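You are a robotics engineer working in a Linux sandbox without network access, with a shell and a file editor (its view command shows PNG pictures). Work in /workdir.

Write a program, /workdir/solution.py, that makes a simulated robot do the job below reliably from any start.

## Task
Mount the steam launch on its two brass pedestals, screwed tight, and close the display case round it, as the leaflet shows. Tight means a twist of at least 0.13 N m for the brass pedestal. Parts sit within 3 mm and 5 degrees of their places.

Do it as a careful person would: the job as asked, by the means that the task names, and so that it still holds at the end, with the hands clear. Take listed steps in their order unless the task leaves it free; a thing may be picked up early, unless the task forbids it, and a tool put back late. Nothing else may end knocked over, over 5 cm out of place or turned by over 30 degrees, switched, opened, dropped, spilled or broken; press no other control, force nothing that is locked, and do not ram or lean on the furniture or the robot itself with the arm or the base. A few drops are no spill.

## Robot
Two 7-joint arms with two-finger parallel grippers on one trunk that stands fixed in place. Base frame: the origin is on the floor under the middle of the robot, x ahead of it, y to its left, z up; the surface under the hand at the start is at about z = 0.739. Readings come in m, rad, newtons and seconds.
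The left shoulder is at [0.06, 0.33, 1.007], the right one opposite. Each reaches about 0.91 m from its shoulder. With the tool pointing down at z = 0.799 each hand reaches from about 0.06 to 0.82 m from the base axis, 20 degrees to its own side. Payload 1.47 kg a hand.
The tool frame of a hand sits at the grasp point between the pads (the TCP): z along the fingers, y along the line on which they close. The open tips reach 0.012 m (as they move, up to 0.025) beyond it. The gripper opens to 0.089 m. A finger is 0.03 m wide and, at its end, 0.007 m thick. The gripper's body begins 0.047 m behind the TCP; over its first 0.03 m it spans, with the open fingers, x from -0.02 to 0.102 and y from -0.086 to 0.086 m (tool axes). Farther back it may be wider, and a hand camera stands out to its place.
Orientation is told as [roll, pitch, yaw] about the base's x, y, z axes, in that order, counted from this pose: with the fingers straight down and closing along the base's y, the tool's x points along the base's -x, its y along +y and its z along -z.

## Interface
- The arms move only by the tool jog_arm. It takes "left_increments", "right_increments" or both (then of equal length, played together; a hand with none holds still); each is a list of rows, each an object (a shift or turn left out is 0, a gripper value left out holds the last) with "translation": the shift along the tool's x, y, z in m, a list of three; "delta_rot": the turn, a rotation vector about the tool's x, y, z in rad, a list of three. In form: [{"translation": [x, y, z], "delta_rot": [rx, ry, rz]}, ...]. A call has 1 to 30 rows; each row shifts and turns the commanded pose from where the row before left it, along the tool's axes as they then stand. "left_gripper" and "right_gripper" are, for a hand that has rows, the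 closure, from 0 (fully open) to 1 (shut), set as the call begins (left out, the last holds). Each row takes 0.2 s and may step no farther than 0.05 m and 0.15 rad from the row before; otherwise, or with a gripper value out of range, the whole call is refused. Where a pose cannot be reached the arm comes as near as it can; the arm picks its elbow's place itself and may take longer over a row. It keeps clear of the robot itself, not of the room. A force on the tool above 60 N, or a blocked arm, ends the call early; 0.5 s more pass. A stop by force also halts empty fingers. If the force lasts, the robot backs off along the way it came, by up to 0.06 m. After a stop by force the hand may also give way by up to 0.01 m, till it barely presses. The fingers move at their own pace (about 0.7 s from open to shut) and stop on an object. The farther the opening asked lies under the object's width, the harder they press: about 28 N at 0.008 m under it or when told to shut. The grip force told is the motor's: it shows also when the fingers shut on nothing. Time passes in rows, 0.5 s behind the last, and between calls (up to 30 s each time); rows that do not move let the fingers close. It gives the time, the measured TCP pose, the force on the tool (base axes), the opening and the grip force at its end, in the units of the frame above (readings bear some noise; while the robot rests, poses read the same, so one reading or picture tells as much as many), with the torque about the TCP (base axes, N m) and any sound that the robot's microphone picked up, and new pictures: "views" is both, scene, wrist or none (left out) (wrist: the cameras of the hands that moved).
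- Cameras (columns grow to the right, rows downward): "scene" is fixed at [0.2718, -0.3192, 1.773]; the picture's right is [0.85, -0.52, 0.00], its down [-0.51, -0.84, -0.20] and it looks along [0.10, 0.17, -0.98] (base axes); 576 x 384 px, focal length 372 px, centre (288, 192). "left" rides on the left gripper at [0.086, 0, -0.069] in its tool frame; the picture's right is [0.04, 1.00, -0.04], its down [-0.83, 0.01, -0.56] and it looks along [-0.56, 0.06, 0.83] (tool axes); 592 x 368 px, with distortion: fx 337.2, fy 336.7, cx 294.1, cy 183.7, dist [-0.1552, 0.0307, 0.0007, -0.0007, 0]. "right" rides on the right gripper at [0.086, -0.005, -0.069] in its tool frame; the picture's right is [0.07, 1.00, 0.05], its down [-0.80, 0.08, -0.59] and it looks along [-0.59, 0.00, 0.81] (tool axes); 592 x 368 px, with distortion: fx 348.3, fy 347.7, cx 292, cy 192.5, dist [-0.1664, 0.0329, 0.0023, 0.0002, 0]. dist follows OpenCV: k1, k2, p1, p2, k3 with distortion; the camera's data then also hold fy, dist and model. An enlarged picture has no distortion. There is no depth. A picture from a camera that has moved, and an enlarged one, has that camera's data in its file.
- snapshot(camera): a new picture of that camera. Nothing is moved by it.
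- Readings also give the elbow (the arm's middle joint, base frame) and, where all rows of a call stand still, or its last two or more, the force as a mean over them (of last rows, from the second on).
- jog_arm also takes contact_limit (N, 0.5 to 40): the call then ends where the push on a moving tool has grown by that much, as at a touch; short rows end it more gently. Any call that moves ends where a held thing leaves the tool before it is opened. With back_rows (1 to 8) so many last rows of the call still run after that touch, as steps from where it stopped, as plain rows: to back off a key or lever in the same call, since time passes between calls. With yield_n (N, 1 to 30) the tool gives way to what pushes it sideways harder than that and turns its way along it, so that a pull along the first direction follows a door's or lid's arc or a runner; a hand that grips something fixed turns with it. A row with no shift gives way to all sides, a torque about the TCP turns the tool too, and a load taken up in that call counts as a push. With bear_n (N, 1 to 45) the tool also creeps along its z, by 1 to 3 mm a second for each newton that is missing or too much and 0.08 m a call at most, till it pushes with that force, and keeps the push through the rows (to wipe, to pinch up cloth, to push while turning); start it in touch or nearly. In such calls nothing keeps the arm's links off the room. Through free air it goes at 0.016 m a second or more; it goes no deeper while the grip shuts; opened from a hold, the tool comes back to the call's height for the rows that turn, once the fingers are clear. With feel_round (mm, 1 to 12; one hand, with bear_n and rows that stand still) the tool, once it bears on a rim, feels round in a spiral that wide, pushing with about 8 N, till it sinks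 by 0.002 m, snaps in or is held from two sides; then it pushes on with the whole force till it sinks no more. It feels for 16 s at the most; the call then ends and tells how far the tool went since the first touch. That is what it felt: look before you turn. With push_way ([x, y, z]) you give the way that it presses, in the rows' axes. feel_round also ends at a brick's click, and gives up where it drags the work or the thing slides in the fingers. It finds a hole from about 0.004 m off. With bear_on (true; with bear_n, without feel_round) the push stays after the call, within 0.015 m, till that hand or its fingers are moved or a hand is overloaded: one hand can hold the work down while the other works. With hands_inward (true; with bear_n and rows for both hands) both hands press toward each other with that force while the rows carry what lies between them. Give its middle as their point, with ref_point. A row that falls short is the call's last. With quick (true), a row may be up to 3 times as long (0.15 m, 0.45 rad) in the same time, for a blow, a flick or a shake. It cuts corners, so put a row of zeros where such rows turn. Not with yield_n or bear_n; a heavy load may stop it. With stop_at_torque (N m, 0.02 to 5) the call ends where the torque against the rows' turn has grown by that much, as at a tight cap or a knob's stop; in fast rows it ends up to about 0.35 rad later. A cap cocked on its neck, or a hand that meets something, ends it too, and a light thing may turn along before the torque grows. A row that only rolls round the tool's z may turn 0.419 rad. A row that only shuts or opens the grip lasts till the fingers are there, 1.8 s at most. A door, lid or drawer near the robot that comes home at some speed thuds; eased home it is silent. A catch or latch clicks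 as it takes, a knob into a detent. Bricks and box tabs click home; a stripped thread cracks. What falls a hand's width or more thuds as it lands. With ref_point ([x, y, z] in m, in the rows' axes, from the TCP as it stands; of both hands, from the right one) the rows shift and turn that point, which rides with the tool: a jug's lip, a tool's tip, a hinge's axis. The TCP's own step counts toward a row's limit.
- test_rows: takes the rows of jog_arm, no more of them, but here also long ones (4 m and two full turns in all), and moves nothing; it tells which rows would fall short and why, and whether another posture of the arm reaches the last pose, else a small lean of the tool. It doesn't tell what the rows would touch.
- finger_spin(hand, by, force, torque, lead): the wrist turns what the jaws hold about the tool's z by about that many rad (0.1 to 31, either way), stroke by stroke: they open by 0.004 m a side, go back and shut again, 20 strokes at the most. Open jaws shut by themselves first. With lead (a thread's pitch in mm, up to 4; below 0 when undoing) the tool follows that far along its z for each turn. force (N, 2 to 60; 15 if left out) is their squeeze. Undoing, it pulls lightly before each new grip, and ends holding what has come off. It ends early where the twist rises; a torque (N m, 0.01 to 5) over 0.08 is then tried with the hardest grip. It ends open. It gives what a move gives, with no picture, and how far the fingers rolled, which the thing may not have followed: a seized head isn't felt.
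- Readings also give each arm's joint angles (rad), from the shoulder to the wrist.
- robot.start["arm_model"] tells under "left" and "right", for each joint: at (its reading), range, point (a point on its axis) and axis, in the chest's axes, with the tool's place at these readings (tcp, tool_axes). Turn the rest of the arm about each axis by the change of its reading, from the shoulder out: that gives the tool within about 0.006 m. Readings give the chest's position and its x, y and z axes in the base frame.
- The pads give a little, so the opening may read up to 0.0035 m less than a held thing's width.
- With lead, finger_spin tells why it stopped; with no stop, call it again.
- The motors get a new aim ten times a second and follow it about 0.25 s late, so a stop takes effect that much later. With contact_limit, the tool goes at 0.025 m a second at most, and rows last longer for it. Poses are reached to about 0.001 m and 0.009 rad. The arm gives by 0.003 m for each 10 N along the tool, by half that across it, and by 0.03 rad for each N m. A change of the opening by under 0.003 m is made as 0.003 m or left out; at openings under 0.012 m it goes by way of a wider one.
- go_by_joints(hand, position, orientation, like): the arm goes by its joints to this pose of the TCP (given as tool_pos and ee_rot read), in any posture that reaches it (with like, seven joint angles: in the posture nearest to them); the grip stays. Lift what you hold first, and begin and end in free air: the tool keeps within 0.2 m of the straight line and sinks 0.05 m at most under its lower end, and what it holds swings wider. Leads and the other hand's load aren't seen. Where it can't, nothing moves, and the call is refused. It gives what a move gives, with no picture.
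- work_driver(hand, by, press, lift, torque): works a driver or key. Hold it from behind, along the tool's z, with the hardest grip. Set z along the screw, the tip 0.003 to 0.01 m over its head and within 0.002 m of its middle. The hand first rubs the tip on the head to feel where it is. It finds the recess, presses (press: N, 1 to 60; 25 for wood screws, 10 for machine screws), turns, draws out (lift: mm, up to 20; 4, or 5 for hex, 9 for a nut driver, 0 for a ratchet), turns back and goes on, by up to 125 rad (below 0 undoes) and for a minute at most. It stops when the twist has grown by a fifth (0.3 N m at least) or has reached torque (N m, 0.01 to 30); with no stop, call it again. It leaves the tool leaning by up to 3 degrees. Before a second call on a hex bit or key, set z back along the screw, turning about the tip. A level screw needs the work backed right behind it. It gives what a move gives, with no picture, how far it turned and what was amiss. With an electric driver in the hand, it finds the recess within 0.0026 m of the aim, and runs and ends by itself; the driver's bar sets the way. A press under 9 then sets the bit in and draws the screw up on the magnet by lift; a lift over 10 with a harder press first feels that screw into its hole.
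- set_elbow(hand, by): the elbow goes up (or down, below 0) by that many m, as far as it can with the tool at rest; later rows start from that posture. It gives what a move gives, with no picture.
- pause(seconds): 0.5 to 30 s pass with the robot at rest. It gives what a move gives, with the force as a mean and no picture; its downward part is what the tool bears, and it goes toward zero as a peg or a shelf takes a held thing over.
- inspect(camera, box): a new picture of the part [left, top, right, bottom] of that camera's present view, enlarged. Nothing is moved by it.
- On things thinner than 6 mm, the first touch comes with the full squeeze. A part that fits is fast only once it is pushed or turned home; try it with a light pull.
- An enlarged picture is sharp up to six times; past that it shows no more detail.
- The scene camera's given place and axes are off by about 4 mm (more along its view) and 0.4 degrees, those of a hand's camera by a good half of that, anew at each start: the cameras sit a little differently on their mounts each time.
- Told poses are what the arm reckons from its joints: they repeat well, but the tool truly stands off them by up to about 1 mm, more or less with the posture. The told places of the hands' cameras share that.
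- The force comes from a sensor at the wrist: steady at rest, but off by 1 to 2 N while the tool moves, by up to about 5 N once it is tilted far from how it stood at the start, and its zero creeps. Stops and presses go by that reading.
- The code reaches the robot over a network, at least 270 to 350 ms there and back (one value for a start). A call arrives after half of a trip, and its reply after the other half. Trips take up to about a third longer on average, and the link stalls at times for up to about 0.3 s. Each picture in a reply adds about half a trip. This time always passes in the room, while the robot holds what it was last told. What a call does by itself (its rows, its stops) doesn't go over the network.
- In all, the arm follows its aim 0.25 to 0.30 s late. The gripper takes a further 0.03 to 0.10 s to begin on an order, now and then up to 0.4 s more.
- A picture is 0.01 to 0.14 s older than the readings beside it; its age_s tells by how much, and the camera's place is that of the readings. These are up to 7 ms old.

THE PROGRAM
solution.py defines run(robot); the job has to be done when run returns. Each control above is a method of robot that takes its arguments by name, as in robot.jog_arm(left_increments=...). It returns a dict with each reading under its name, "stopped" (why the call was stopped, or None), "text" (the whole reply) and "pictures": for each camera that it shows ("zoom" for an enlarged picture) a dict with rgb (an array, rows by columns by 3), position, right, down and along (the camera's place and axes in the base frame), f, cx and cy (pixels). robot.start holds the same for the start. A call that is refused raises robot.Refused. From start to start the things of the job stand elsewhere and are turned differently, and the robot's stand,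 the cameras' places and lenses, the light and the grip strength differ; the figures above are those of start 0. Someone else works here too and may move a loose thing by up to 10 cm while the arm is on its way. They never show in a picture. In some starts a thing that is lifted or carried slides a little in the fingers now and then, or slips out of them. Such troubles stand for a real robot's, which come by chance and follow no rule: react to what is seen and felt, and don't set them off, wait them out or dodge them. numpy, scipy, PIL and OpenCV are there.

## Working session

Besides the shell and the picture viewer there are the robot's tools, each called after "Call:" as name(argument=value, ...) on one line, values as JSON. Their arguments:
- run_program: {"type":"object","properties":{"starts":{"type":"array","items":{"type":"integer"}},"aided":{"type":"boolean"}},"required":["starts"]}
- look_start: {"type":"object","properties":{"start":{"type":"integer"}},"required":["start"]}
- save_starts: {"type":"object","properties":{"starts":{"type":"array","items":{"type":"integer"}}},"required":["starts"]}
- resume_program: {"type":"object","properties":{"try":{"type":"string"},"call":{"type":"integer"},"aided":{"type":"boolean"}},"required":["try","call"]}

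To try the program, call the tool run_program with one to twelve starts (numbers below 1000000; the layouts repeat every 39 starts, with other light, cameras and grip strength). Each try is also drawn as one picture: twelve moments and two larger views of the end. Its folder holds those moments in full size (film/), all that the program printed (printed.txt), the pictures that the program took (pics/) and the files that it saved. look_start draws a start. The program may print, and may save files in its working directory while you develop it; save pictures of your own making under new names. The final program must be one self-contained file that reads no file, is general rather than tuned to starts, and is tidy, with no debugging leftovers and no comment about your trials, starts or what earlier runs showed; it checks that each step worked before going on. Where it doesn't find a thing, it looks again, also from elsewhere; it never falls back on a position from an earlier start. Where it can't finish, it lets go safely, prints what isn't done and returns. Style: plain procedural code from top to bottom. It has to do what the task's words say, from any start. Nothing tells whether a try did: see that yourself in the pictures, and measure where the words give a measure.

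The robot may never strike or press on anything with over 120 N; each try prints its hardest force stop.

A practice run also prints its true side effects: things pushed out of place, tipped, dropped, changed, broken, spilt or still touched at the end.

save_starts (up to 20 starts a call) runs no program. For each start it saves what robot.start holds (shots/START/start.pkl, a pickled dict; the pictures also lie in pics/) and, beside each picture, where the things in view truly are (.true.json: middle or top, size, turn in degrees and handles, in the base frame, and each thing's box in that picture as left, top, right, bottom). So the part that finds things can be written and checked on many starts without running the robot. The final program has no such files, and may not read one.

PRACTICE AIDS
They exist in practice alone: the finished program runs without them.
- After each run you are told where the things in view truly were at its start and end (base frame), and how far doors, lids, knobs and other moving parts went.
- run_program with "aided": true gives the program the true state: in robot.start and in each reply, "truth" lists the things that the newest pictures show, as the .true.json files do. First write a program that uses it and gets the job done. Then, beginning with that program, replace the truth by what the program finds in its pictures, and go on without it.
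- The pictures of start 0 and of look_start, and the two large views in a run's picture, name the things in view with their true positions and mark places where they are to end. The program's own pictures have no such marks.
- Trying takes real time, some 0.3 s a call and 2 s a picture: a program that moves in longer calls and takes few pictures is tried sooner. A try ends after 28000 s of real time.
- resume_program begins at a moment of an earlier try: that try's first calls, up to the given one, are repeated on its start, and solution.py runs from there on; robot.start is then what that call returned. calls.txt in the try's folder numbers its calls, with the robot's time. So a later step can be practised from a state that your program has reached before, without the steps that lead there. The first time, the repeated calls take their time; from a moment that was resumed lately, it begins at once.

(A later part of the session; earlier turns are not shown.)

```bash
cd /workdir/dev; cat src/60_plan.py; cat src/65_grips.py
```

```text
# ---------------------------------------------------------------- room to move

def other(hand):
    return HANDS[1 - HANDS.index(hand)]


def hand_balls(hand, width):
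    """Balls (x, y, z, radius) that fill the gripper and its camera, in the tool's frame."""
    gap, tip = width / 2 / MM, tip_length(width) / MM
    layers = ((3.5, 3.5, 3.5, 11.5, 5), (11, 4.5, 4.5, 10.5, 4), (20, 6, 6, 9, 3), (30, 8, 8, 7, 2),
              (43, 15, 14, 3, 2), (60, 21, 20, 0, 1))
    balls = [(x, side * (gap + out), tip - back, radius) for back, out, radius, span, count in layers
             for x in np.linspace(-span, span, count) for side in (-1, 1)]
    balls += [(0, side * y, z, radius) for side in (-1, 1)
              for y, z, radius in ((gap / 2 + 33, tip - 85, 20), (10, -67, 21), (28, -67, 21), (22, -92, 33))]
    balls += [(-48, -9, -90, 17), (-48, 9, -90, 17), (-46, 0, -108, 23)]
    balls += [(0, 0, -125, 42), (0, 0, -165, 45), (0, 0, -205, 48), (0, 0, -247, 50)]
    camera = carry(known["mount"][hand], -0.015 * Z) / MM
    return MM * np.array(balls + [(*camera, 26), (*(camera + (35, 0, -130)) / 2, 13)])


def arm_balls(hand, tools, width, elbow, wrist):
    """Centres of the balls that fill hand and arm at each tool pose, and their radii."""
    balls = hand_balls(hand, width)
    centres = np.einsum("nij,kj->nki", tools[:, :3, :3], balls[:, :3]) + tools[:, None, :3, 3]
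    hinge = unit(np.cross(wrist - tools[:, :3, 3], tools[:, :3, 2]))
    crank = elbow + 0.075 * unit(np.cross(wrist - elbow, Z))
    links = [wrist + 0.05 * hinge, wrist - 0.05 * hinge, crank, *np.linspace(wrist, elbow, 5)]
    return np.concatenate([centres, np.stack(links, 1)], 1), np.r_[balls[:, 3], 0.058, 0.058, 0.09, [0.065] * 5]


def distance_to(points, things):
    """About how far each point is from the nearest of the things."""
    nearest = np.full(points.shape[:-1], 1.0)
    for shape, frame in things:
        local = carry(inverse(frame), points) / known["size"]
        for solid in shape:
            corners = solid["rings"].reshape(-1, 3)
            beyond = np.maximum(corners.min(0) - local, local - corners.max(0))
            away = np.linalg.norm(np.maximum(beyond, 0), axis=-1) + np.minimum(beyond.max(-1), 0)
            near = away < 0.02 + 0.15 * np.ptp(corners, axis=0).max()
            if near.any():
                closer = np.min([(local[near] @ p[:, :3].T + p[:, 3]).max(1) for p in solid["pieces"]], 0)
                away[near] = np.maximum(away[near], closer)
            nearest = np.minimum(nearest, away)
    return nearest


def outline_points(name):
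    """Points along the edges of the box round a part, in its frame."""
    corners = corners_of(name)
    axes = [np.linspace(low, high, int((high - low) / 0.03) + 2) for low, high in zip(corners.min(0), corners.max(0))]
    return np.stack(np.meshgrid(*axes), -1).reshape(-1, 3)


def gaps_to_things(hand, tools, width, ignore=(), load=None, parked=True):
    """For each tool pose, the gaps between the arm (and the load's points, in the tool's frame) and each thing.

    The other arm counts as parked, or as where it is now.
    """
    tools = np.reshape(tools, (-1, 4, 4))
    centres, radii = arm_balls(hand, tools, width, *postures(hand, tools)[2:])
    if load is not None:
        centres = np.concatenate([np.einsum("nij,kj->nki", tools[:, :3, :3], load) + tools[:, None, :3, 3], centres], 1)
        radii = np.r_[np.zeros(len(load)), radii]
    things = things_but(*ignore, *known["held"].get(hand, ())[:1]) + surroundings()
    gaps = [(distance_to(centres, [thing]) - radii).min(1) for thing in things]
    for top, height, girth, count in ((shoulder_of(hand), 1, 0.11, -8), (shoulder_of(other(hand)), 1, 0.14, None),
                                      (MAST_TOP, 1, 0.05, None), (ROBOT_HEAD, 0, 0.1, None)):
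        column = centres[:, :count] - top
        column[..., 2] -= np.clip(column[..., 2], -height, 0)
        gaps.append((np.linalg.norm(column, axis=-1) - radii[:count]).min(1) - girth)
    if not parked or other(hand) in known["parked"]:
        joints = (postures(other(hand), known["parked"][other(hand)])[0][0] if parked else joints_of(other(hand)))
        elbow, wrist, tool = arm_at(other(hand), joints)
        theirs, their_radii = arm_balls(other(hand), tool[None], opening(other(hand)), elbow[None], wrist[None])
        between_arms = cdist(centres.reshape(-1, 3), theirs[0, -30:]) - their_radii[-30:]
        gaps.append((between_arms.min(1).reshape(centres.shape[:2]) - radii).min(1) - 0.03)
    return np.transpose(gaps)


def room(*arguments, **options):
    """For each tool pose, the least of those gaps."""
    return gaps_to_things(*arguments, **options).min(1)


def ease(hand, tools):
    """For each tool pose, how well the arm reaches it: under 0 not at all, 1 with all to spare."""
    joints, spare, _, wrist = postures(hand, tools)
    out = np.linalg.norm((wrist - shoulder_of(hand))[:, :2], axis=1)
    return np.min([(spare - 0.004) / 0.04, (out - 0.12) / 0.1, (3.08 - joints[:, 3]) / 0.4,
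                   (2.0 - np.abs(joints[:, 0])) / 0.3, (1.9 - np.abs(joints[:, 4])) / 0.4,
                   (joints[:, 5] - 0.3) / 0.3, (2.7 - joints[:, 5]) / 0.3,
                   (3.02 - np.abs(joints[:, 6])) / 0.2, np.ones(len(spare))], 0)


def load_points(hand):
    if hand not in known["held"]:
        return None
    name, grip = known["held"][hand]
    return carry(grip, outline_points(name))


def within_reach(hand, tools):
    """The tool poses, drawn in level toward the shoulder where the arm would be stretched."""
    tools = np.array(tools).reshape(-1, 4, 4)
    for _ in range(3):
        _, spare, _, wrist = postures(hand, tools)
        inward = unit(shoulder_of(hand) - wrist) * (1, 1, 0)
        tools[:, :3, 3] += inward * (np.maximum(0.006 - spare, 0) / np.maximum(np.sum(inward ** 2, 1), 0.1))[:, None]
    return tools


def swings(hand, start, first, goal):
    """Ways to the goal that turn the tool as the joints would: with the TCP going straight, if it can, and round.

    What can roll is brought away from the table's edge before it is turned.
    """
    last = postures(hand, goal)[0][0]
    count = int(np.abs(last - first).max() / 0.12 + apart(start, goal)[0] / 0.06) + 2
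    curved = np.array([start, *(arm_at(hand, joints)[2] for joints in np.linspace(first, last, count)[1:-1]), goal])
    straight = curved.copy()
    shares = np.linspace(0, 1, count)
    if known["held"].get(hand, [""])[0] in PEDESTALS:
        shares = np.minimum(np.arange(count) / (1 + apart(start, goal)[0] // 0.06), 1)
    straight[:, :3, 3] = start[:3, 3] + np.outer(shares, (goal - start)[:3, 3])
    for swing, height in product((straight, curved), min(start[2, 3], goal[2, 3]) + np.arange(0, 0.33, 0.025)):
        corners = within_reach(hand, [raised(frame, max(0, height - frame[2, 3])) for frame in swing])
        jump = np.abs(np.diff(postures(hand, corners)[0], axis=0)).max()
        if swing is curved or (ease(hand, corners).min() > 0 and jump < 0.3):
            corners = [start, *corners, goal]
            yield [frame for a, b in zip(corners, corners[1:]) if sum(apart(a, b)) > 1e-6
                   for frame in line(a, b, 0.02)] or [goal]


def way_to(hand, goal, width, start=None):
    """Poses that lead to the goal: up, across and down, no higher than needed. None if there is no free way."""
    start, first = (known["aim"][hand], joints_of(hand)) if start is None else (start, postures(hand, start)[0][0])
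    load = load_points(hand)
    ends = gaps_to_things(hand, [start, goal], width, load=load, parked=False)
    least, best = 0.03, None
    for path in swings(hand, start, first, goal):
        places = np.array(path)[:, :3, 3]
        wanted = np.min([gap - 0.003 + 0.1 * np.linalg.norm((places - end[:3, 3])[:, :2], axis=1, keepdims=True)
                         for gap, end in zip(ends, (start, goal))], 0)
        gaps = gaps_to_things(hand, path, width, load=load, parked=False)
        lack = np.max(np.minimum(wanted, 0.03) - gaps)
        if lack < least - 0.001 and np.all(gaps > np.minimum(0, ends.min(0) - 0.003)):
            least, best = lack, thinned(start, path) + [goal]
        if least <= 0:
            break
    return best


def detour(hand, goal, width):
    """A way to the goal by a roomy pose beside the direct way. None if there is none."""
    joints = np.linspace(joints_of(hand), postures(hand, goal)[0][0], 400)
    asides = CHANCE.normal(size=(400, 3)) * 0.08
    stops = shift(asides) @ np.array([arm_at(hand, angles)[2] for angles in joints])
    merit = (np.minimum(room(hand, stops, width, load=load_points(hand), parked=False), 0.06)
             - 0.1 * np.linalg.norm(asides, axis=1) - (ease(hand, stops) < 0.1))
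    for stop in stops[np.argsort(-merit)[:48:2]]:
        if (there := way_to(hand, stop, width)) and (onward := way_to(hand, goal, width, stop)):
            print("   detour", hand, mm(stop[:3, 3]))  # DEV
            return there + onward
    return None


def thinned(start, path):
    """As few poses of the path as make rows of an allowed length."""
    kept = [start]
    for frame, following in zip(path, path[1:]):
        distance, angle = apart(kept[-1], following)
        if distance > 0.042 or angle > 0.14 or angle_between(frame[:3, 3] - kept[-1][:3, 3],
                                                               following[:3, 3] - frame[:3, 3]) > 0.6:
            kept.append(frame)
    return kept[1:] + path[-1:]


def raise_elbow(hand, slack):
    """Bring the arm back to its upright posture if it has drifted and the tool has room to sway."""
    tool, joints, reading = tool_pose(hand), joints_of(hand), known["reading"]
    wanted, _, elbow, _ = (part[0] for part in postures(hand, tool))
    wanted = joints + wrap(wanted - joints)
    sway = np.dot(apart(arm_at(hand, joints)[2], arm_at(hand, (joints + wanted) / 2)[2]), (1, 0.1))
    drifted = np.linalg.norm(elbow - reading[hand + "_elbow"]) > slack or abs(joints[2]) > 0.6
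    if drifted and room(hand, tool, opening(hand), load=load_points(hand), parked=False) > sway + 0.003:
        act("go_by_joints", hand=hand, position=reading[hand + "_tool_pos"], orientation=reading[hand + "_ee_rot"],
            like=wanted.tolist())
        known["aim"][hand] = tool_pose(hand)
        print("   elbow", hand, joints.round(2), joints_of(hand).round(2), mm(sway), rel(tool, tool_pose(hand)))  # DEV


def rise_clear(hand, width):
    """Go up till the hand, opened that wide, and its load are clear of everything."""
    heights = np.arange(0, 0.2, 0.01)
    tools = [raised(known["aim"][hand], height) for height in heights]
    if first := np.argmax(room(hand, tools, width, load=load_points(hand), parked=False) > 0.008):
        lift(hand, heights[first])


def retrace(hand, poses):
    """Go back a few steps along the poses on which the hand was stopped."""
    reached = np.argmin([np.dot(apart(tool_pose(hand), frame), (1, 0.1)) for frame in poses])
    back = [tool_pose(hand), *poses[:max(reached, 1)][:-5:-1]]
    follow(hand, [frame for a, b in zip(back, back[1:]) for frame in line(a, b)])


def travel(hand, goal, width=None):
    """Go to the goal through free air, in stages so short that the elbow can't drift to the wall or the table."""
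    if width and width > opening(hand) + 0.003:
        rise_clear(hand, width)
    path = way_to(hand, goal, width or opening(hand)) or detour(hand, goal, width or opening(hand))
    if not path:
        raise Trouble(f"the {hand} hand finds no free way")
    joints, _, elbows, wrists = postures(hand, [known["aim"][hand], *path])
    elbows, wrists = carry(inverse(table_frame()), [elbows, wrists])
    slack = np.clip(np.minimum(elbows[1:, 1] + WALL * MM - 0.15, wrists[1:, 2] - 0.12), 0.025, 0.2)
    drift = np.cumsum(np.abs(np.diff(joints, axis=0)) @ (0.1, 0, 0, 0, 0.02, 0, 0.03) / slack)
    for stage in np.split(np.arange(len(path)), np.flatnonzero(np.diff(drift // 1)) + 1):
        raise_elbow(hand, slack[stage[0]:].min() / 2)
        poses = [known["aim"][hand]] + [path[i] for i in stage]
        if not follow(hand, poses[1:], width):
            known["failed"].append(goal)
            retrace(hand, poses)
            raise Trouble(f"the {hand} hand was stopped on its way")
    steady(hand, 0.85)


def is_parked(hand):
    return known["parked"].get(hand) is known["aim"][hand]


def park(hand):
    """Put the hand aside, as far out as the room allows; with a load, over where it took that."""
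    if hand in known["held"]:
        poses = within_reach(hand, [raised(known["lifted"], height) for height in np.arange(0, 0.2, 0.02)])
        travel(hand, poses[np.argmax(np.minimum(room(hand, poses, opening(hand), load=load_points(hand)), 0.06))])
    elif not is_parked(hand):
        side = 1 if hand == "left" else -1
        options = np.array([(out, yaw) for out in np.arange(-0.3, 0.8, 0.1) for yaw in np.arange(0, 6.2, 0.3)])
        poses = [shift(shoulder_of(hand) + 0.31 * level(side * out) + 0.06 * Z) @ turn(yaw * Z)
                 @ pose(TOOL_DOWN, (0, 0, 0)) for out, yaw in options]
        merit = (options[:, 0] + 2 * ease(hand, poses) - 0.3 * effort(hand, poses)
                 + 100 * np.minimum(room(hand, poses, FULL_OPENING), 0.05))
        travel(hand, poses[np.argmax(merit)])
        known["parked"][hand] = known["aim"][hand]


def effort(hand, tools):
    """How far the joint that turns most has to go to each tool pose."""
    return np.abs(postures(hand, tools)[0] - joints_of(hand)).max(1)


def failures_near(tools, reach=0.033):
    """For each tool pose, a cost that grows with each one like it that did not work out."""
    return sum(1.5 * np.exp(-np.sum(((tools - failed) * (1, 1, 2, 1 / reach)) ** 2, (1, 2)))
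               for failed in known["failed"])


def viewing_pose(hand, target, way, slant, distance):
    """The tool pose whose camera looks at the target, heading that way and slanting off the vertical."""
    along = np.sin(slant) * level(way) - np.cos(slant) * Z
    right = level(way + np.pi / 2)
    eye = pose(np.transpose([right, np.cross(along, right), along]), target - distance * along)
    return eye @ turn(-0.1 * X) @ inverse(known["mount"][hand])


def share_in_sight(hand, tool, name, points):
    """How many of a part's points no other thing hides from the hand's camera at that tool pose."""
    view = {"told": tool @ known["mount"][hand], "camera": hand}
    return 1 - np.mean(np.any([behind(view, points, *thing) for thing in things_but(name)], 0))


def best_view(hand, name, points, distance, slant, ways=(), unlike=()):
    """The tool pose and heading of a free view of the points, near one of the ways; None if there is none."""
    points = np.reshape(points, (-1, 3))
    headings = np.arange(0, 6.2, np.pi / 12) + sum(ways[:1])
    options = np.array([(way, max(slant + more, 0.05), distance + farther) for way in headings
                        for more in (0, -0.2, 0.2, 0.4) for farther in (0, 0.05, 0.12, 0.2)])
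    poses = np.array([viewing_pose(hand, points.mean(0), *option) for option in options])
    easy = ease(hand, poses)
    usable = np.flatnonzero((easy > 0.1) & (room(hand, poses, FULL_OPENING, parked=False) > 0.025))
    if not len(usable):
        return None
    options, poses = options[usable], poses[usable]
    cost = 0.12 * effort(hand, poses) - 0.3 * easy[usable] + 1.5 * np.abs(options[:, 1] - slant) + 4 * options[:, 2]
    cost += failures_near(poses, 0.15)
    if ways:
        cost += np.abs(wrap(options[:, :1] - ways)).min(1)
    for earlier in unlike:
        cost += 1.5 * np.maximum(0, 1.4 - np.abs(wrap(options[:, 0] - earlier)))
    for i in np.argsort(cost)[:40]:
        cost[i] -= 3 * share_in_sight(hand, poses[i], name, points)
    return next(((poses[i], options[i, 0]) for i in np.argsort(cost)[:40:3] if way_to(hand, poses[i], opening(hand))),
                None)


def go_to_see(hand, name, *wishes, **more):
    """Bring the hand's camera, or else the other one, to its best view. Gives that hand and the view's heading."""
    for looker in (hand, other(hand)):
        if looker not in known["held"]:
            park(other(looker))
            if view := best_view(looker, name, *wishes, **more):
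                travel(looker, view[0], FULL_OPENING)
                return looker, view[1]
    known["lost"].add(name)
    raise Trouble(f"there is no view of the {name}")


# ---------------------------------------------------------------- choosing grips

def tips_at(point, along, across, width):
    """The tool pose with the finger tips at the point, pointing along and closing across."""
    return pose(np.transpose([np.cross(across, along), across, along]), point - tip_length(width) * along)


def both_ways(point, along, across, width, play, cost):
    """A grip, with the camera on either side: the tool in the part's frame before and after the fingers shut."""
    return [{"tool": tool, "shut": tool, "across": across, "width": width, "wedge": 0, "open": width + play,
             "cost": cost} for tool in (tips_at(point, along, side * across, width) for side in (-1, 1))]


def foot_width():
    return sized(2 * FOOT_RADIUS * np.cos(np.pi / 12))


def foot_grips():
    """On the flats of an upright pedestal's foot, from above."""
    return [grip for flat in np.arange(6) * np.pi / 6
            for grip in both_ways(3 * MM * Z, -Z, level(flat), foot_width(), 0.011, 0)]


def upper_flat(frame):
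    return level(np.round(heading(frame[2, :3]) / FLAT) * FLAT)


def side_grips(frame):
    """On the flats of a lying pedestal's foot; it swings square to fingers that come a little askew."""
    up, grips = upper_flat(frame), []
    for lean, skew in product((0.35, 0.17, 0, -0.17), (0, -0.2, 0.2)):
        back = np.cos(lean) * up + np.sin(lean) * Z
        tips = (2.8 * MM - foot_width() / 2 + 0.015 * abs(np.sin(lean))) * up + (0.015 * np.cos(lean) - 0.5 * MM) * Z
        grips += [dict(grip, tool=turn_about(0.005 * Z, skew * up) @ grip["tool"])
                  for grip in both_ways(tips, -back, np.cross(Z, up), foot_width(), 0.011, 3 * abs(skew))]
    return grips


def any_grips(frame):
    """Any way to get hold of a pedestal: on two flats or end to end, with any part of the finger tips."""
    up, grips = frame[2, :3], []
    pinches = [(level(i * FLAT), foot_width(), FOOT_HEIGHT / 2) for i in range(6)]
    for across, width, height in pinches + [(Z, sized(PEDESTAL_HEIGHT), PEDESTAL_HEIGHT / 2)]:
        if abs(across @ up) < 0.6:
            aside = unit(np.cross(across, up))
            for lean, off, depth in product(np.linspace(-1, 1, 11), (0, -0.01, 0.01), (0.002, 0.005, 0.009)):
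                along = np.sin(lean) * aside + np.cos(lean) * np.cross(across, aside)
                grips += both_ways(sized(height) * Z + depth * along + off * np.cross(across, along), along, across,
                                   width, 0.009, abs(lean) / 2 + abs(across @ up) + 30 * abs(off) + 0.002 / depth)
    return grips


def launch_grips(most_roll=60):
    """Across the hull from above, or over the ends of the cabin's roof from any side."""
    grips = []
    for x, pitch in product((-3, -18, 12), (0, -0.25, 0.25, -0.5, 0.5)):
        along = np.sin(pitch) * X - np.cos(pitch) * Z
        grips += both_ways(sized((x, 0, DECK)) + 0.014 * along, along, Y, sized(BEAM), 0.014,
                           abs(x + 3) / 60 + abs(pitch))
    for roll in np.radians(np.arange(-most_roll, most_roll + 1, 10)):
        back, edge = np.sin(roll) * Y + np.cos(roll) * Z, np.cos(roll) * Y - np.sin(roll) * Z
        slope = np.tan(np.clip(abs(roll), 1e-6, 1.5))
        corner = (sized((-39.8, 0, 48.1)) + 2 * MM * Z
                  + np.sign(roll) * np.clip(3.7 * (1 / slope - slope), -3, 15) * MM * Y)
        grips += both_ways(corner - np.sign(roll) * 0.015 * edge, -back, X, sized(49), 0.008, 1 + abs(roll))
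    return grips


def keel_grips():
    """On the keel and the cabin's roof of a launch that lies on its side."""
    grips = []
    for side, lean in product((-1, 1), (0, -0.3, 0.3)):
        along = np.sin(lean) * X + side * np.cos(lean) * Y
        grips += both_ways(sized((-22, 0, (KEEL + ROOF) / 2)) + 0.008 * along, along, Z, sized(ROOF - KEEL), 0.01,
                           2.5 + abs(lean))
    return grips


def edge_grips(point, outward, lean, depth, cost):
    """On a pane's edge, leaning in the pane's plane."""
    along = np.sin(lean) * np.cross(Y, outward) - np.cos(lean) * outward
    return both_ways(point + depth * (1 - 0.35 * abs(lean)) * along, along, Y, sized(PANE_THICKNESS), 0.013,
                     cost + 12 * abs(point[0]) + abs(lean))


def pane_grips(name):
    """On the top edge of a standing pane. A fallen one is taken by any edge, with a finger scooping under it."""
    half, height = sized((PANE_LENGTH[kind_of(name)] / 2, PANE_HEIGHT))
    edges = [(height * Z + share * half * X, Z) for share in (0, -0.3, 0.3, -0.6, 0.6)]
    if known["at"][name][2, 2] > 0.99:
        return [grip for edge, lean, depth in product(edges, np.linspace(-0.8, 0.8, 9), (0.028, 0.019, 0.012))
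                for grip in edge_grips(*edge, lean, depth, 0.112 / depth - 4)]
    edges += [(height * Z + side * (half - 0.01) * X, Z) for side in (-1, 1)]
    edges += [(share * height * Z + side * half * X, side * X) for side in (-1, 1) for share in (0.6, 0.85)]
    grips = []
    for (point, outward), flip, lean, depth, scoop in product(edges, (np.eye(4), flipped(np.eye(4))),
                                                              np.linspace(-0.8, 0.8, 5), (0.025, 0.015, 0.009),
                                                              (0, 0.25, 0.5, 0.7, 0.9)):
        upper = np.copysign(1, (known["at"][name] @ flip)[2, 1]) * Y
        wedge = round((depth * np.cos(lean) + 0.012 * abs(lean)) * np.tan(scoop) / 0.004) * 0.004
        tilt = flip @ turn_about(point, scoop * np.cross(outward, upper)) @ shift((wedge / 2 + 0.007 * scoop) * upper)
        grips += [dict(grip, tool=tilt @ grip["tool"], wedge=wedge + 0.004 * scoop, open=grip["open"] + wedge)
                  for grip in edge_grips(point, outward, lean, depth, 2.5 * scoop + 0.025 / depth - 1)]
    return grips


def knob_grips():
    grips = []
    for yaw in np.arange(12) * np.pi / 12:
        for lean in (0, -0.25, 0.25, -0.5, 0.5):
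            along = np.sin(lean) * level(yaw) - np.cos(lean) * Z
            grips += both_ways(sized(26.2) * Z + (0.009 - 0.005 * abs(lean)) * along, along, level(yaw + np.pi / 2),
                               sized(2 * KNOB_RADIUS), 0.014, 1.5 * abs(lean) + 0.3 * abs(np.cos(yaw)))
    return grips


def way_out(frame, grip):
    """The direction from which the fingers come to a part: from above, as far as the gripped faces allow."""
    across = frame[:3, :3] @ grip["across"]
    way = Z - abs(across[2]) * (frame @ grip["tool"])[:3, 2]
    return unit(way - way @ across * across)


def merit_of(hand, tools, width, ignore=(), rise=0.04, ups=Z):
    """How good it is to come down from the rise to each tool pose: 0 at best, under -50 if it can't be done."""
    tools = np.reshape(tools, (-1, 4, 4))
    easy = np.minimum(ease(hand, tools), ease(hand, raised(tools, rise, ups)))
    merit = np.full(len(tools), -100.0)
    free, ups = easy > 0, np.broadcast_to(ups, (len(tools), 3))
    for height in np.unique(np.minimum((0, 0.015, 0.04, 0.07), rise)):
        free[free] = room(hand, raised(tools, height, ups)[free], width, ignore) > 0.5 * MM
    gaps = room(hand, raised(tools, 0.008, ups)[free], width, ignore)
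    merit[free] = 100 * np.minimum(gaps - 0.01, 0) - 2 * (1 - easy[free]) ** 3
    return merit - failures_near(tools)


def plan_carry(name, grips, goals, rise=0.04, costs=0):
    """The best hand and grip, and their merit, for taking the part to one of the goals; None if there is no way."""
    frame, plans = known["at"][name], []
    tools, shut, widths, prices = (np.array([grip[key] for grip in grips]) for key in ("tool", "shut", "open", "cost"))
    tools, ups = frame @ tools, np.array([way_out(frame, grip) for grip in grips])
    for hand, width in product(HANDS, np.unique(widths)):
        chosen = np.flatnonzero(widths == width)
        chosen = chosen[room(hand, tools[chosen], width) > -0.002]
        merit = merit_of(hand, tools[chosen], width, [name], ups=ups[chosen]) - prices[chosen]
        chosen, merit = chosen[merit > -50], merit[merit > -50]
        if len(chosen) and len(goals):
            placing = merit_of(hand, np.array(goals)[:, None] @ shut[chosen], width, [name], rise)
            merit += np.max(placing.reshape(len(goals), -1) - np.reshape(costs, (-1, 1)), 0)
        if np.any(merit > -50):
            plans.append((hand, grips[chosen[merit.argmax()]], merit.max()))
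    print("   plan", name, [(p[0], round(float(p[2]), 2), round(float(p[1]["cost"]), 2)) for p in sorted(plans, key=lambda plan: -plan[2])[:3]])  # DEV
    return max(plans, key=lambda plan: plan[2], default=None)


def plan_launch(name):
    return plan_carry(name, launch_grips(), [launch_goal()], 0.1)


def plan_pane(name, sides, costs=0):
    return plan_carry(name, pane_grips(name), slot_frames(name, sides), sized(POST_TOP - FLOOR) + 0.015, costs)


def plan_lid(name):
    return plan_carry(name, knob_grips(), lid_goals(), 0.035)
```

```bash
cd /workdir/dev; cat src/20_arm.py; cat src/82_pedestal.py
```

```text
# ---------------------------------------------------------------- the arms

def measure_arm(start, hand):
    """The arm's joints, tool and link lengths with all joints at zero, in the base frame."""
    model = start["arm_model"][hand]
    moved = shift(start["chest position"])
    points, axes = [], []
    for point, axis, at in zip(model["point"], model["axis"], model["at"]):
        points.append(carry(moved, point))
        axes.append(moved[:3, :3] @ unit(axis))
        moved = moved @ turn_about(point, -at * unit(axis))
    tool = moved @ pose(Rotation.from_matrix(np.transpose(model["tool_axes"])).as_matrix(), model["tcp"])
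    return {"points": np.array(points), "axes": np.array(axes), "tool": tool, "range": np.array(model["range"]),
            "upper": points[3] - points[1], "fore": points[5] - points[3], "wrist": tool[:3, 3] - points[5]}


def arm_at(hand, joints):
    """Elbow, wrist and tool pose at these joint angles."""
    arm = known["arm"][hand]
    moved, places = np.eye(4), []
    for point, axis, angle in zip(arm["points"], arm["axes"], joints):
        places.append(carry(moved, point))
        moved = moved @ turn_about(point, angle * axis)
    return places[3], places[5], moved @ arm["tool"]


def postures(hand, tools):
    """For each tool pose, with the elbow up: joint angles, reach to spare, elbow and wrist."""
    arm = known["arm"][hand]
    tools = np.reshape(tools, (-1, 4, 4))
    shoulder = arm["points"][1]
    upper, fore = np.linalg.norm(arm["upper"]), np.linalg.norm(arm["fore"])
    upper_lean, fore_lean = (np.arctan2(arm[link][0], arm[link][2]) for link in ("upper", "fore"))
    along = tools[:, :3, 2]
    heel = tools[:, :3, 3] - arm["wrist"][2] * along - shoulder
    forearm = unit(heel * (1, 1, 0))
    for _ in range(10):
        hinge = unit(np.cross(forearm, along))
        inward = np.cross(hinge, along)
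        wrist = heel - arm["wrist"][0] * inward
        span = np.linalg.norm(wrist, axis=1)
        outward = unit(wrist * (1, 1, 0))
        slope = np.arccos(wrist[:, 2] / span)
        upper_slope = slope - np.arccos(np.clip((upper ** 2 + span ** 2 - fore ** 2) / (2 * upper * span), -1, 1))
        fore_slope = slope + np.arccos(np.clip((fore ** 2 + span ** 2 - upper ** 2) / (2 * fore * span), -1, 1))
        pitch = (fore_slope - fore_lean)[:, None]
        forearm = np.sin(pitch) * outward + np.cos(pitch) * Z
    side = np.cross(Z, outward)

    def signed(a, b, axis):
        return np.arctan2(np.sum(np.cross(a, b) * axis, 1), np.sum(a * b, 1))

    joints = np.stack([np.arctan2(outward[:, 1], outward[:, 0]), upper_slope - upper_lean, 0 * span,
                       pitch[:, 0] - upper_slope + upper_lean, signed(side, hinge, forearm),
                       signed(forearm, along, hinge), signed(-inward, tools[:, :3, 0], along)], 1)
    joints *= np.sign(arm["axes"].sum(1))
    elbow = upper * (np.sin(upper_slope)[:, None] * outward + np.cos(upper_slope)[:, None] * Z)
    return joints, upper + fore - span, elbow + shoulder, wrist + shoulder


def act(control, **arguments):
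    """Call one of the robot's controls and keep track of what is held and mounted."""
    reply = getattr(known["robot"], control)(**arguments)
    known["reading"].update(reply)
    for name, seat in known["mounted"].items():
        known["at"][name] = known["at"]["base"] @ seat
    for hand, (name, grip) in known["held"].items():
        known["at"][name] = tool_pose(hand) @ grip
        if opening(hand) < 0.4 * known["width"]:
            known.update(held={}, aim={arm: tool_pose(arm) for arm in HANDS})
            known["lost"].add(name)
            raise Trouble(f"the {name} slipped out of the fingers")
    return reply


def tool_pose(hand):
    reading = known["reading"]
    return pose(Rotation.from_euler("xyz", reading[hand + "_ee_rot"]).as_matrix() @ TOOL_DOWN,
                reading[hand + "_tool_pos"])


def shoulder_of(hand):
    return known["arm"][hand]["points"][1]


def joints_of(hand):
    return np.array(known["reading"][hand + "_joint angles"])


def opening(hand):
    return known["reading"][hand + "_grip_width"]


def force(hand):
    return np.array(known["reading"][hand + "_contact_force"])


def twist(hand):
    return known["reading"][hand + "_wrist_torque"][2]


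def follow(hand, path, width=None, **options):
    """Send one row for each pose of the path. True if nothing stopped it."""
    if width is not None:
        options[hand + "_gripper"] = float(np.clip(1 - width / FULL_OPENING, 0, 1))
    for first in range(0, len(path), 30):
        rows = []
        for goal in path[first:first + 30]:
            step = inverse(known["aim"][hand]) @ goal
            rows.append({"translation": step[:3, 3].round(7).tolist(), "delta_rot": turn_of(step).round(7).tolist()})
            known["aim"][hand] = goal
        reply = act("jog_arm", **{hand + "_increments": rows}, **options)
        if reply["stopped"] or "out of reach" in reply["text"]:
            known["aim"][hand] = tool_pose(hand)
            return False
    return True


def line(a, b, step=0.04, swing=0.13):
    distance, angle = apart(a, b)
    count = max(1, int(np.ceil(max(distance / step, angle / swing))))
    return [between(a, b, (i + 1) / count) for i in range(count)]


def move(hand, goal, step=0.04, swing=0.13, **options):
    return follow(hand, line(known["aim"][hand], goal, step, swing), **options)


def steady(hand, share):
    """The motors move in small steps, so a single reading tells only roughly where the tool is aimed."""
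    known["aim"][hand] = between(known["aim"][hand], tool_pose(hand), share)


def glide(hand, goal, step=0.03):
    """Go straight to a goal in free air."""
    if not move(hand, goal, step):
        raise Trouble(f"the {hand} hand was stopped on its way")
    steady(hand, 0.4)


def lift(hand, height, step=0.012, up=Z):
    return move(hand, raised(known["aim"][hand], height, up), step)


def press(hand, newtons, idle, most=0.012, up=Z):
    """Push down, by the most at most, till the upward force is that much over its idle reading. True if it is."""
    start = known["aim"][hand]
    while (missing := newtons - force(hand) @ up + idle) > 0 and over(start, known["aim"][hand], up) < most:
        if not lift(hand, -np.clip(0.4 * missing, 1.2, 3) * MM, 0.0015, up):
            raise Trouble(f"the {hand} hand could not press on")
    return missing <= 0


def lower(hand, depth, newtons, step=0.004, up=Z):
    """Go straight down by the depth or till the tool rests on something. True if it went all the way.

    On a slanting or level way, the tool rides up on what it brushes.
    """
    idle, goal = force(hand) @ up, raised(known["aim"][hand], -depth, up)
    while over(known["aim"][hand], goal, up) > 0 and not move(hand, goal, step, contact_limit=newtons):
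        if "row's line" not in known["reading"]["text"]:
            raise Trouble(f"the {hand} hand was stopped on its way down")
        touch = tool_pose(hand)
        goal = raised(goal, max(0, over(touch, goal) - over(touch, goal, up) * up[2]))
        known["aim"][hand] = pose(touch[:3, :3], goal[:3, 3] + over(touch, goal, up) * up)
        if press(hand, newtons, idle, (1.5 + 0.4 * newtons) * MM, up) or over(touch, tool_pose(hand), up) < MM:
            return False
    return True


def relieve(hand):
    """Stop pushing down."""
    if (give := over(tool_pose(hand), known["aim"][hand])) > MM:
        lift(hand, give)


def set_fingers(hand, width):
    follow(hand, [known["aim"][hand]] * 2, width)


def camera_pose(picture):
    axes = np.transpose([picture["right"], picture["down"], picture["along"]])
    return pose(Rotation.from_matrix(axes).as_matrix(), picture["position"])


def wake(robot):
    start = robot.start
    known.clear()
    known.update(robot=robot, reading=dict(start), lens=start["pictures"], size=1.01, leaflet=0, pushed=np.eye(4),
                 at={}, held={}, taken={}, mounted={}, lost=set(), felt={}, parked={},
                 tried=[], failed=[], searched=[],
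                 done=[],  # DEV
                 fix={camera: np.zeros(7) for camera in start["pictures"]},
                 arm={hand: measure_arm(start, hand) for hand in HANDS})
    known["aim"] = {hand: tool_pose(hand) for hand in HANDS}
    known["mount"] = {hand: inverse(tool_pose(hand)) @ camera_pose(start["pictures"][hand]) for hand in HANDS}




# ---------------------------------------------------------------- the pedestals

def upright(name):
    return known["at"][name][2, 2] > 0.85


def screwing_pose(seat, yaw):
    """The tool pose for a pedestal that stands at the seat, with the camera heading that way."""
    return tips_at(seat + 3.5 * MM * Z, -Z, level(yaw - np.pi / 2), foot_width())


def free_sector(hand, seat):
    """The first heading and the size of the widest clockwise swing that the hand can make round the seat."""
    step = np.pi / 36
    yaws = heading(shoulder_of(hand) - seat) - step * np.arange(1, 72)
    tools = np.array([screwing_pose(seat + 0.001 * Z, yaw) for yaw in yaws])
    posts = distance_to(np.array([carry(tool, hand_balls(hand, 0.036)[:, :3]) for tool in tools]),
                        [(SHAPES["base"][2:6], known["at"]["base"])]) - hand_balls(hand, 0.036)[:, 3]
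    free = (ease(hand, tools) > 0.2) & (posts.min(1) > 0.008) & (room(hand, tools, 0.036, ["base", *PEDESTALS]) > 0.01)
    runs = ndimage.label(free)[0]
    widest = np.flatnonzero(runs == np.argmax(np.bincount(runs, minlength=2)[1:]) + 1)
    return (yaws[widest[0]], step * (len(widest) - 1)) if len(widest) else (0, 0)


def seat_of(name):
    return spot(known["at"]["base"], (PEDESTALS[name] * STUD_X, 0, FLOOR))


def stroke_for(hand, name):
    """The heading at which the strokes begin, and their length: a whole number of the foot's flats."""
    first, size = free_sector(hand, seat_of(name))
    stroke = min(size // FLAT - 1, 6) * FLAT
    return first - (size - stroke - FLAT) / 2 - 0.2 * FLAT, stroke


def plan_screwing(name):
    """The best hand and grip for taking an upright pedestal and screwing it down; None if there is no way."""
    if not upright(name):
        return None
    plans, grips = [], foot_grips()
    tools = known["at"][name] @ np.array([grip["tool"] for grip in grips])
    for hand in HANDS:
        first, stroke = stroke_for(hand, name)
        merit = (merit_of(hand, tools, grips[0]["open"], [name]) - 0.05 * effort(hand, tools) + stroke
                 + ease(hand, raised(screwing_pose(seat_of(name), first - stroke / 2), 0.1))
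                 + 10 * on_stud(name) * tools[:, :3, 0] @ level(first))
        if stroke > 0.9 * FLAT and merit.max() > -50:
            plans.append((merit.max(), hand, grips[merit.argmax()]))
    return max(plans, key=lambda plan: plan[0])[1:] if plans else None


def put_on_stud(hand, name, yaw):
    """Lower the held pedestal till the stud is in its bore."""
    bring(hand, raised(screwing_pose(seat_of(name), yaw), 0.08))
    check_base(hand)
    glide(hand, raised(screwing_pose(seat_of(name), yaw), 0.04))
    check_base(hand)
    look_in_hand(hand)
    frame = known["at"][name]
    goal = pose((turn(np.cross(frame[:3, 2], Z)) @ frame)[:3, :3], seat_of(name))
    for offset in [0 * X] + [1.3 * MM * level(angle) for angle in np.arange(6) * np.pi / 3]:
        glide(hand, shift(offset + 0.015 * Z) @ tool_for(hand, goal), 0.01)
        lower(hand, 0.015, 8, 0.003)
        print("   on stud", rel(goal, known["at"][name]), force(hand))  # DEV
        if height_over(name, goal) < 0.0074:
            return
    raise Trouble(f"the {name} does not go on its stud")


def spin(hand, by, step, sink=0.0, wait=0, **options):
    """Turn clockwise about the upright through the pedestal, after some rows of rest."""
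    start, count = known["aim"][hand], int(abs(by) / step) + 1
    shares = np.r_[np.zeros(wait), np.arange(1, count + 1) / count]
    middle = carry(start, 0.02 * Z)
    return follow(hand, [raised(turn_about(middle, -share * by * Z) @ start, -share * sink) for share in shares],
                  **options)


def tighten(hand, stroke, idle):
    """Turn on in small steps, holding the base down. True once the twist is well over what is asked."""
    set_fingers(hand, 0)
    press(hand, 5, idle[0], 0.004)
    most = gone = 0
    while gone < stroke and (gone < 0.3 or most > 0.06):
        step = 0.08 if most < 0.11 else 0.035
        spin(hand, step, 0.03)
        now, gone = abs(twist(hand) - idle[1]), gone + step
        print("   tight", round(now, 3), force(hand), opening(hand))  # DEV
        if now > 0.21 or (most > 0.16 and now < most - 0.03):
            return True
        most = max(most, now)
    return False


def screw_down(hand, name, stroke, idle, free):
    """Turn the pedestal stroke by stroke, gripping flat after flat, till it is tight. free tells if it is loose."""
    del known["held"][hand]
    known["aim"][hand] = tool = tool_pose(hand)
    ready = turn_about(carry(tool, 0.02 * Z), np.cross(tool[:3, 2], -Z)) @ tool
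    centred = screwing_pose(known["at"][name][:3, 3] - 0.5 * MM * Z, heading(tool[:3, 0]))
    if np.any(np.greater(apart(centred @ shift(0.02 * Z), tool @ shift(0.02 * Z)), (0.0018, 0.03))):
        set_fingers(hand, foot_width() + 0.01)
        move(hand, ready := centred)
    for _ in range(int(32 / stroke) + 6):
        if free:
            free = spin(hand, stroke, 0.15, 0.0008 + PITCH * stroke / 2 / np.pi, 3, width=0, stop_at_torque=0.07)
        elif tighten(hand, stroke, idle):
            return
        else:
            free = abs(twist(hand) - idle[1]) < 0.06
        print("   stroke", free, rel(ready, tool_pose(hand)), force(hand), twist(hand), opening(hand))  # DEV
        if abs(opening(hand) - foot_width()) > 0.002:
            raise Trouble(f"the {name} has come off its stud")
        gone = (heading(ready[:3, 0]) - heading(tool_pose(hand)[:3, 0]) + 0.5) % (2 * np.pi) - 0.5
        back = np.round(gone / FLAT - 0.3) * FLAT
        spin(hand, -back, 0.4, -0.0008, 3, width=foot_width() + 0.01)
        ready, known["aim"][hand] = raised(ready, -PITCH * back / 2 / np.pi), tool_pose(hand)
        move(hand, ready @ turn((gone - back) * Z))
    raise Trouble(f"the {name} does not get tight")


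def on_stud(name):
    return upright(name) and np.linalg.norm(known["at"][name][:3, 3] - seat_of(name)) < 0.005


def mount_pedestal(name):
    if holder(name) and known["held"][holder(name)][1][2, 2] > -0.95:
        put_back(holder(name))
    hand = holder(name) or fetch(name, plan_screwing, stand_up)
    first, stroke = stroke_for(hand, name)
    print("   sector", hand, first, stroke)  # DEV
    idle, fresh = (force(hand)[2], twist(hand)), not on_stud(name)
    if fresh:
        lift_off(hand)
        idle = force(hand)[2], twist(hand)
        put_on_stud(hand, name, first)
    screw_down(hand, name, stroke, idle, fresh)
    known["at"][name] = pose(tool_pose(hand)[:3, :3] @ TOOL_DOWN, seat_of(name))
    known["aim"][hand] = tool_pose(hand)
    set_fingers(hand, foot_width() + 0.012)
    lift(hand, 0.04)
    seen = glance(hand, "base", CREEPING, SLIDING) and glance(hand, name, (5e-4, 5e-4, 0.01, 1e-4, 1e-4, 0.2))
    lift(hand, 0.08, 0.03)
    if not seen or not on_stud(name):
        raise Trouble(f"the {name} does not sit on its stud")
    known["mounted"][name] = shift(sized((PEDESTALS[name] * STUD_X, 0, FLOOR)))
```

```bash
cd /workdir/dev; cat src/00_head.py; cat src/81_relay.py; cat src/90_job.py; cat src/99_run.py; ls ../runs | tail -22
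```

```text
"""Mount the steam launch on its pedestals and close the display case round it."""
from contextlib import suppress
from itertools import permutations, product

import cv2
import numpy as np
from scipy import ndimage
from scipy.spatial import ConvexHull
from scipy.spatial.distance import cdist
from scipy.spatial.transform import Rotation

MM = 0.001
X, Y, Z = np.eye(3)
HANDS = ("left", "right")
TOOL_DOWN = np.diag([-1.0, 1.0, -1.0])
FULL_OPENING = 0.0888
MAST_TOP, ROBOT_HEAD = (-0.085, 0, 1.7), (-0.05, 0, 1.52)
TABLE_HEIGHT = 0.739
ATTEMPTS = 14
CHANCE = np.random.default_rng(1)

# All that the program has learnt so far: readings, aims, camera corrections and the things found.
known = {}


class Trouble(Exception):
    """A step did not work out."""




# ---------------------------------------------------------------- putting parts aside

def open_places(name, attitudes, prices=(0, 0)):
    """Frames in which the part would rest free on the board in one of the attitudes, and their costs.

    The best lie far from the table's edge, and within reach both of the hand that brings and of the one that mounts.
    """
    board, obstacles, places, costs = known["at"]["board"], clutter(name), [], []
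    spots = spot(board, [(x, y, 1) for x in range(-120, 121, 20) for y in range(-320, 321, 20)])
    ends = [middle_of(name), seat_of(name) if name in PEDESTALS else middle_of("base")]
    spare = np.min([postures(nearer_hand(end), pose(TOOL_DOWN, spots + 0.06 * Z))[1] for end in ends], 0)
    flaws = np.maximum(0, -0.04 - carry(inverse(board), spots)[:, 0]) + 8 * np.maximum(0, 0.02 - spare)
    merit = np.minimum(distance_to(spots + 0.003 * Z, obstacles), 0.07) - 0.05 * cdist(spots, ends).sum(1) - 0.3 * flaws
    for _ in range(9):
        best = merit.argmax()
        merit[np.linalg.norm(spots - spots[best], axis=1) < 0.05] = -1
        for (attitude, price), yaw in product(zip(attitudes, prices), np.arange(12) * np.pi / 6):
            frame = resting(name, (turn(yaw * Z) @ attitude)[None, :3, :3], spots[[best]])[0]
            if distance_to(carry(frame, outline_points(name)), obstacles).min() > 0.012:
                places.append(frame)
                costs.append(price + 3 * np.linalg.norm(spots[best] - ends[0]) + 12 * flaws[best])
    return np.array(places), np.array(costs)


def set_down(hand, goals, costs=0):
    """Set the held part down in the handiest of the frames; for a pane, these are in the rack."""
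    name = known["held"][hand][0]
    goal = goals[handiest(hand, goals, 0.04, costs)]
    bring(hand, raised(tool_for(hand, goal), 0.02 if name in PEDESTALS else 0.04))
    if name in RACK:
        with suppress(Trouble):
            come_to_watch(hand)
            watch_pane(hand)
        feel_in(hand, goal, sized(RACK_DEPTH), [(0, y, 0) for y in (0, 1, -1, 2, -2, 3, -3)], lambda _: None)
    lower(hand, height_over(name, goal) + 0.008, 2.5)
    print("   down", goal[2, 2].round(2), rel(goal, known["at"][name]), force(hand))  # DEV
    let_go(hand, 0.012, 0.05)


def leave_here(hand):
    lower(hand, 0.3, 3)
    let_go(hand, 0.012, 0.05)


def put_back(hand):
    """Put the held part where it was taken; a pane goes in the rack if the grip allows that."""
    name = known["held"][hand][0]
    goals = np.array(rack_frames(name) if name in RACK else [known["taken"][name]])
    if merit_of(hand, raised(tool_for(hand, goals), 0.005), opening(hand)).max() > -50:
        set_down(hand, goals)
    else:
        park(other(hand))
        park(hand)
        leave_here(hand)


def relay(name, grips, goals, costs=0):
    """Take the part to one of the frames. False if there is no way."""
    if plan := len(goals) and plan_carry(name, grips, goals, costs=costs):
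        take(plan[0], name, plan[1])
        lift_off(plan[0])
        set_down(plan[0], goals, costs)
    return bool(plan)


def stand_up(name):
    """Lean a lying pedestal on its foot's rim so that it drops upright; failing that, lay it where that can be done."""
    frame = known["at"][name]
    lying, grips = abs(frame[2, 2]) < 0.5, side_grips(frame)
    leaning = [turn(tilt * np.cross(upper_flat(frame), Z)) for tilt in (0.25, 0.4, 0.55)]
    if lying and relay(name, grips, *open_places(name, leaning, (0.5, 0.8, 1.1))):
        return True
    toppling = [turn(2.4 * level(way)) for way in (0, 4 * FLAT)]
    places, costs = open_places(name, toppling if frame[2, 2] < -0.7 else [frame])
    if lying:
        costs -= np.max([merit_of(hand, raised(places @ grip["tool"], 0.002), grip["open"] + 0.01, [name])
                         for hand, grip in product(HANDS, grips[:2])], 0).clip(-3)
    return relay(name, any_grips(frame), places, costs)


def lay_out_launch(name):
    """Lay the launch on its side where it can be taken to its pedestals."""
    frame = known["at"][name]
    places, costs = open_places(name, [turn(np.copysign(1.1, frame[2, 1]) * X)])
    for i, candidate in enumerate(places):
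        known["at"][name] = candidate
        costs[i] -= (plan_launch(name) or (0, 0, -20))[2]
    known["at"][name] = frame
    return relay(name, launch_grips(100) + keel_grips(), places, costs)


def ways_to_edge(name):
    """Level moves, step by step, that leave a lying pane jutting over the board's front edge; the best first."""
    frame, middle, board, ways = known["at"][name], middle_of(name), known["at"]["board"], []
    rim = np.linspace(*pane_outlines(name, frame).swapaxes(0, 1), 10).reshape(-1, 3) + 0.003 * Z
    rim = np.c_[rim, np.ones(len(rim))]
    wanted = np.minimum(distance_to(rim[:, :3], clutter(name)), 0.006)
    for aside, yaw in product((0, -0.025, 0.025, -0.06, 0.06, -0.1, 0.1), (0, -0.7, 0.7, 1.57)):
        end = carry(board, (sized(-146), carry(inverse(board), middle)[1] + aside, 0))
        last = np.r_[(end - middle)[:2], 0, 0, 0, wrap(2 * (yaw - heading((inverse(board) @ frame)[:3, 0]))) / 2]
        bends = CHANCE.random((40, 1)) * last + CHANCE.normal(size=(40, 6)) * (0.02, 0.02, 0, 0, 0, 0.4)
        values = np.concatenate([np.linspace(0, bends, 7, axis=1), np.linspace(bends, last, 7, axis=1)[:, 1:]], 1)
        moves = shift(middle) @ nudge(values) @ shift(-middle)
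        gaps = distance_to(np.einsum("wsij,pj->wspi", moves[..., :3, :], rim), clutter(name))
        snags = np.maximum(wanted - gaps, 0).max(2).sum(1)
        costs = 10 * snags + np.linalg.norm(np.diff(values, axis=1) * (1, 1, 0, 0, 0, 0.04), axis=2).sum(1)
        if snags[costs.argmin()] < 0.02:
            ways.append((costs.min(), moves[costs.argmin()]))
    return [way for _, way in sorted(ways, key=lambda way: way[0])]


def plan_dragging(name, way):
    """The hand, its opening and its pose for dragging a lying pane that way; None if it can't be taken from there."""
    frame, middle = known["at"][name], middle_of(name)
    known["at"][name] = way[-1] @ lying_flat([(*middle[:2], spot(known["at"]["board"], 1.5 * Z)[2])],
                                             [heading(frame[:3, 0])])[0, 0]
    worthwhile = plan_carry(name, pane_grips(name), rack_frames(name)) or plan_pane(name, free_sides(name))
    known["at"][name] = frame
    points = middle + [frame[:3, :3] @ (x, 0, z) for x, z in product((0, -0.02, 0.02), repeat=2)]
    for width, hand in product((0.05, 0.03, 0.013) if worthwhile else (), HANDS):
        tools = np.array([tips_at(point + 0.002 * Z, -Z, level(yaw), width) for point in points
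                          for yaw in np.arange(0, 6.2, 0.4)])
        merit = merit_of(hand, way[:, None] @ tools, width, [name]).reshape(len(way), -1).min(0)
        if merit.max() > -50:
            return hand, width, tools[np.argmax(merit - 20 * np.linalg.norm(tools[:, :2, 3] - middle[:2], axis=1))]
    return None


def drag_pane(name):
    """A pane that lies flat can't be pinched: draw it to the board's edge under the finger tips."""
    for way in ways_to_edge(name) if abs(known["at"][name][2, 1]) > 0.9 else ():
        if plan := plan_dragging(name, way):
            hand, width, tool = plan
            park(other(hand))
            travel(hand, raised(tool, 0.025), width)
            lower(hand, 0.035, 3)
            stages = way @ known["aim"][hand]
            follow(hand, [step for a, b in zip(stages, stages[1:]) for step in line(a, b, 0.007, 0.07)], bear_n=6)
            known["at"][name], known["aim"][hand] = way[-1] @ known["at"][name], tool_pose(hand)
            print("   drag", hand, width, rel(stages[0], stages[-1]), rel(stages[-1], tool_pose(hand)), force(hand))  # DEV
            glide(hand, raised(tool_pose(hand), 0.04), 0.008)
            return True
    return False


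def rack_pane(name):
    return relay(name, pane_grips(name), rack_frames(name)) or drag_pane(name)




# ---------------------------------------------------------------- the job

def secure_panes():
    """A pane that stands loose beside its slot in the rack would topple at the first jolt, so it is put in."""
    for hand in [*known["held"]]:
        put_back(hand)
    for name in RACK:
        if not racked(name):
            find(name)
            if not racked(name):
                rack_pane(name)


def mount_pair(kind, mount):
    """Begin with one that is held, else with one that was tried less or is out of the rack: it may be in the way."""
    names = [name for name in PARTS if kind_of(name) == kind and name not in known["mounted"]]
    names.sort(key=lambda name: (not holder(name), known["tried"].count(name), name in RACK and racked(name)))
    for name in names:
        known["tried"].append(name)
        mount(name)
        checkpoint(name[0] + name[-1])  # DEV


def back_off():
    """Stop pushing, and take each hand off whatever it is at."""
    for hand in HANDS:
        if not is_parked(hand):
            relieve(hand)
            if hand in known["held"]:
                rise_clear(hand, opening(hand))
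            elif opening(hand) < 0.07:
                set_fingers(hand, opening(hand) + 0.008 * (known["reading"][hand + "_grasp_force"] > 5))
                rise_clear(hand, FULL_OPENING)


def went_well(step, *arguments):
    try:
        step(*arguments)
    except (Trouble, known["robot"].Refused, ValueError, IndexError) as trouble:
        print(f"Trouble: {trouble}")
        if not isinstance(trouble, Trouble): import traceback; print(traceback.format_exc())  # DEV
        checkpoint("t%d" % (len(LOG) + known.get("call0", 0)))  # DEV
        return False
    return True


def recover(thoroughly):
    """Back off and find what was lost; if need be, also put the held part back or look at the whole board."""
    back_off()
    if thoroughly and known["held"]:
        put_back(*known["held"])
        find("base")
    elif thoroughly:
        check_board()
    for name in sorted(known["lost"] & {"base", *PARTS}):
        find(name)


def insist(step, *arguments):
    """Do a step, and again from wherever it went wrong. True once it is done."""
    loads = []
    for attempt in range(ATTEMPTS):
        if stuck := len(loads) > 1 and loads[-1] == loads[-2]:
            loads = []
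        ready = not attempt or (went_well(back_off) if step is survey else went_well(recover, stuck))
        if ready and went_well(step, *arguments):
            return True
        loads.append([*known["held"]])
    return False


def clear_hands():
    went_well(back_off)
    for way_of_letting_go, hand in product((put_back, leave_here), HANDS):
        if hand in known["held"]:
            went_well(way_of_letting_go, hand)
    for hand in HANDS:
        went_well(park, hand)




def run(robot):
    wake(robot)
    steps = [(survey,), (secure_panes,), (mount_pair, "pedestal", mount_pedestal), (mount_launch, "launch"),
             (check_board,), (mount_pair, "short pane", mount_pane), (mount_pair, "long pane", mount_pane),
             (mount_lid, "lid")]
    for step in steps:
        if not insist(*step):
            break
    clear_hands()
    missing = [name for name in PARTS if name not in known["mounted"]]
    print("Not done, still to be mounted: " + ", ".join(missing) if missing else "Done: the launch is in its case.")
054_start158
054_start159
055_start156
056_start149
057_start156
058_start160
058_start162
058_start163
058_start164
058_start165
058_start166
058_start167
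058_start168
058_start169
058_start171
058_start172
058_start173
059_start172
060_start172
061_start172
062_start172
063_start172
```

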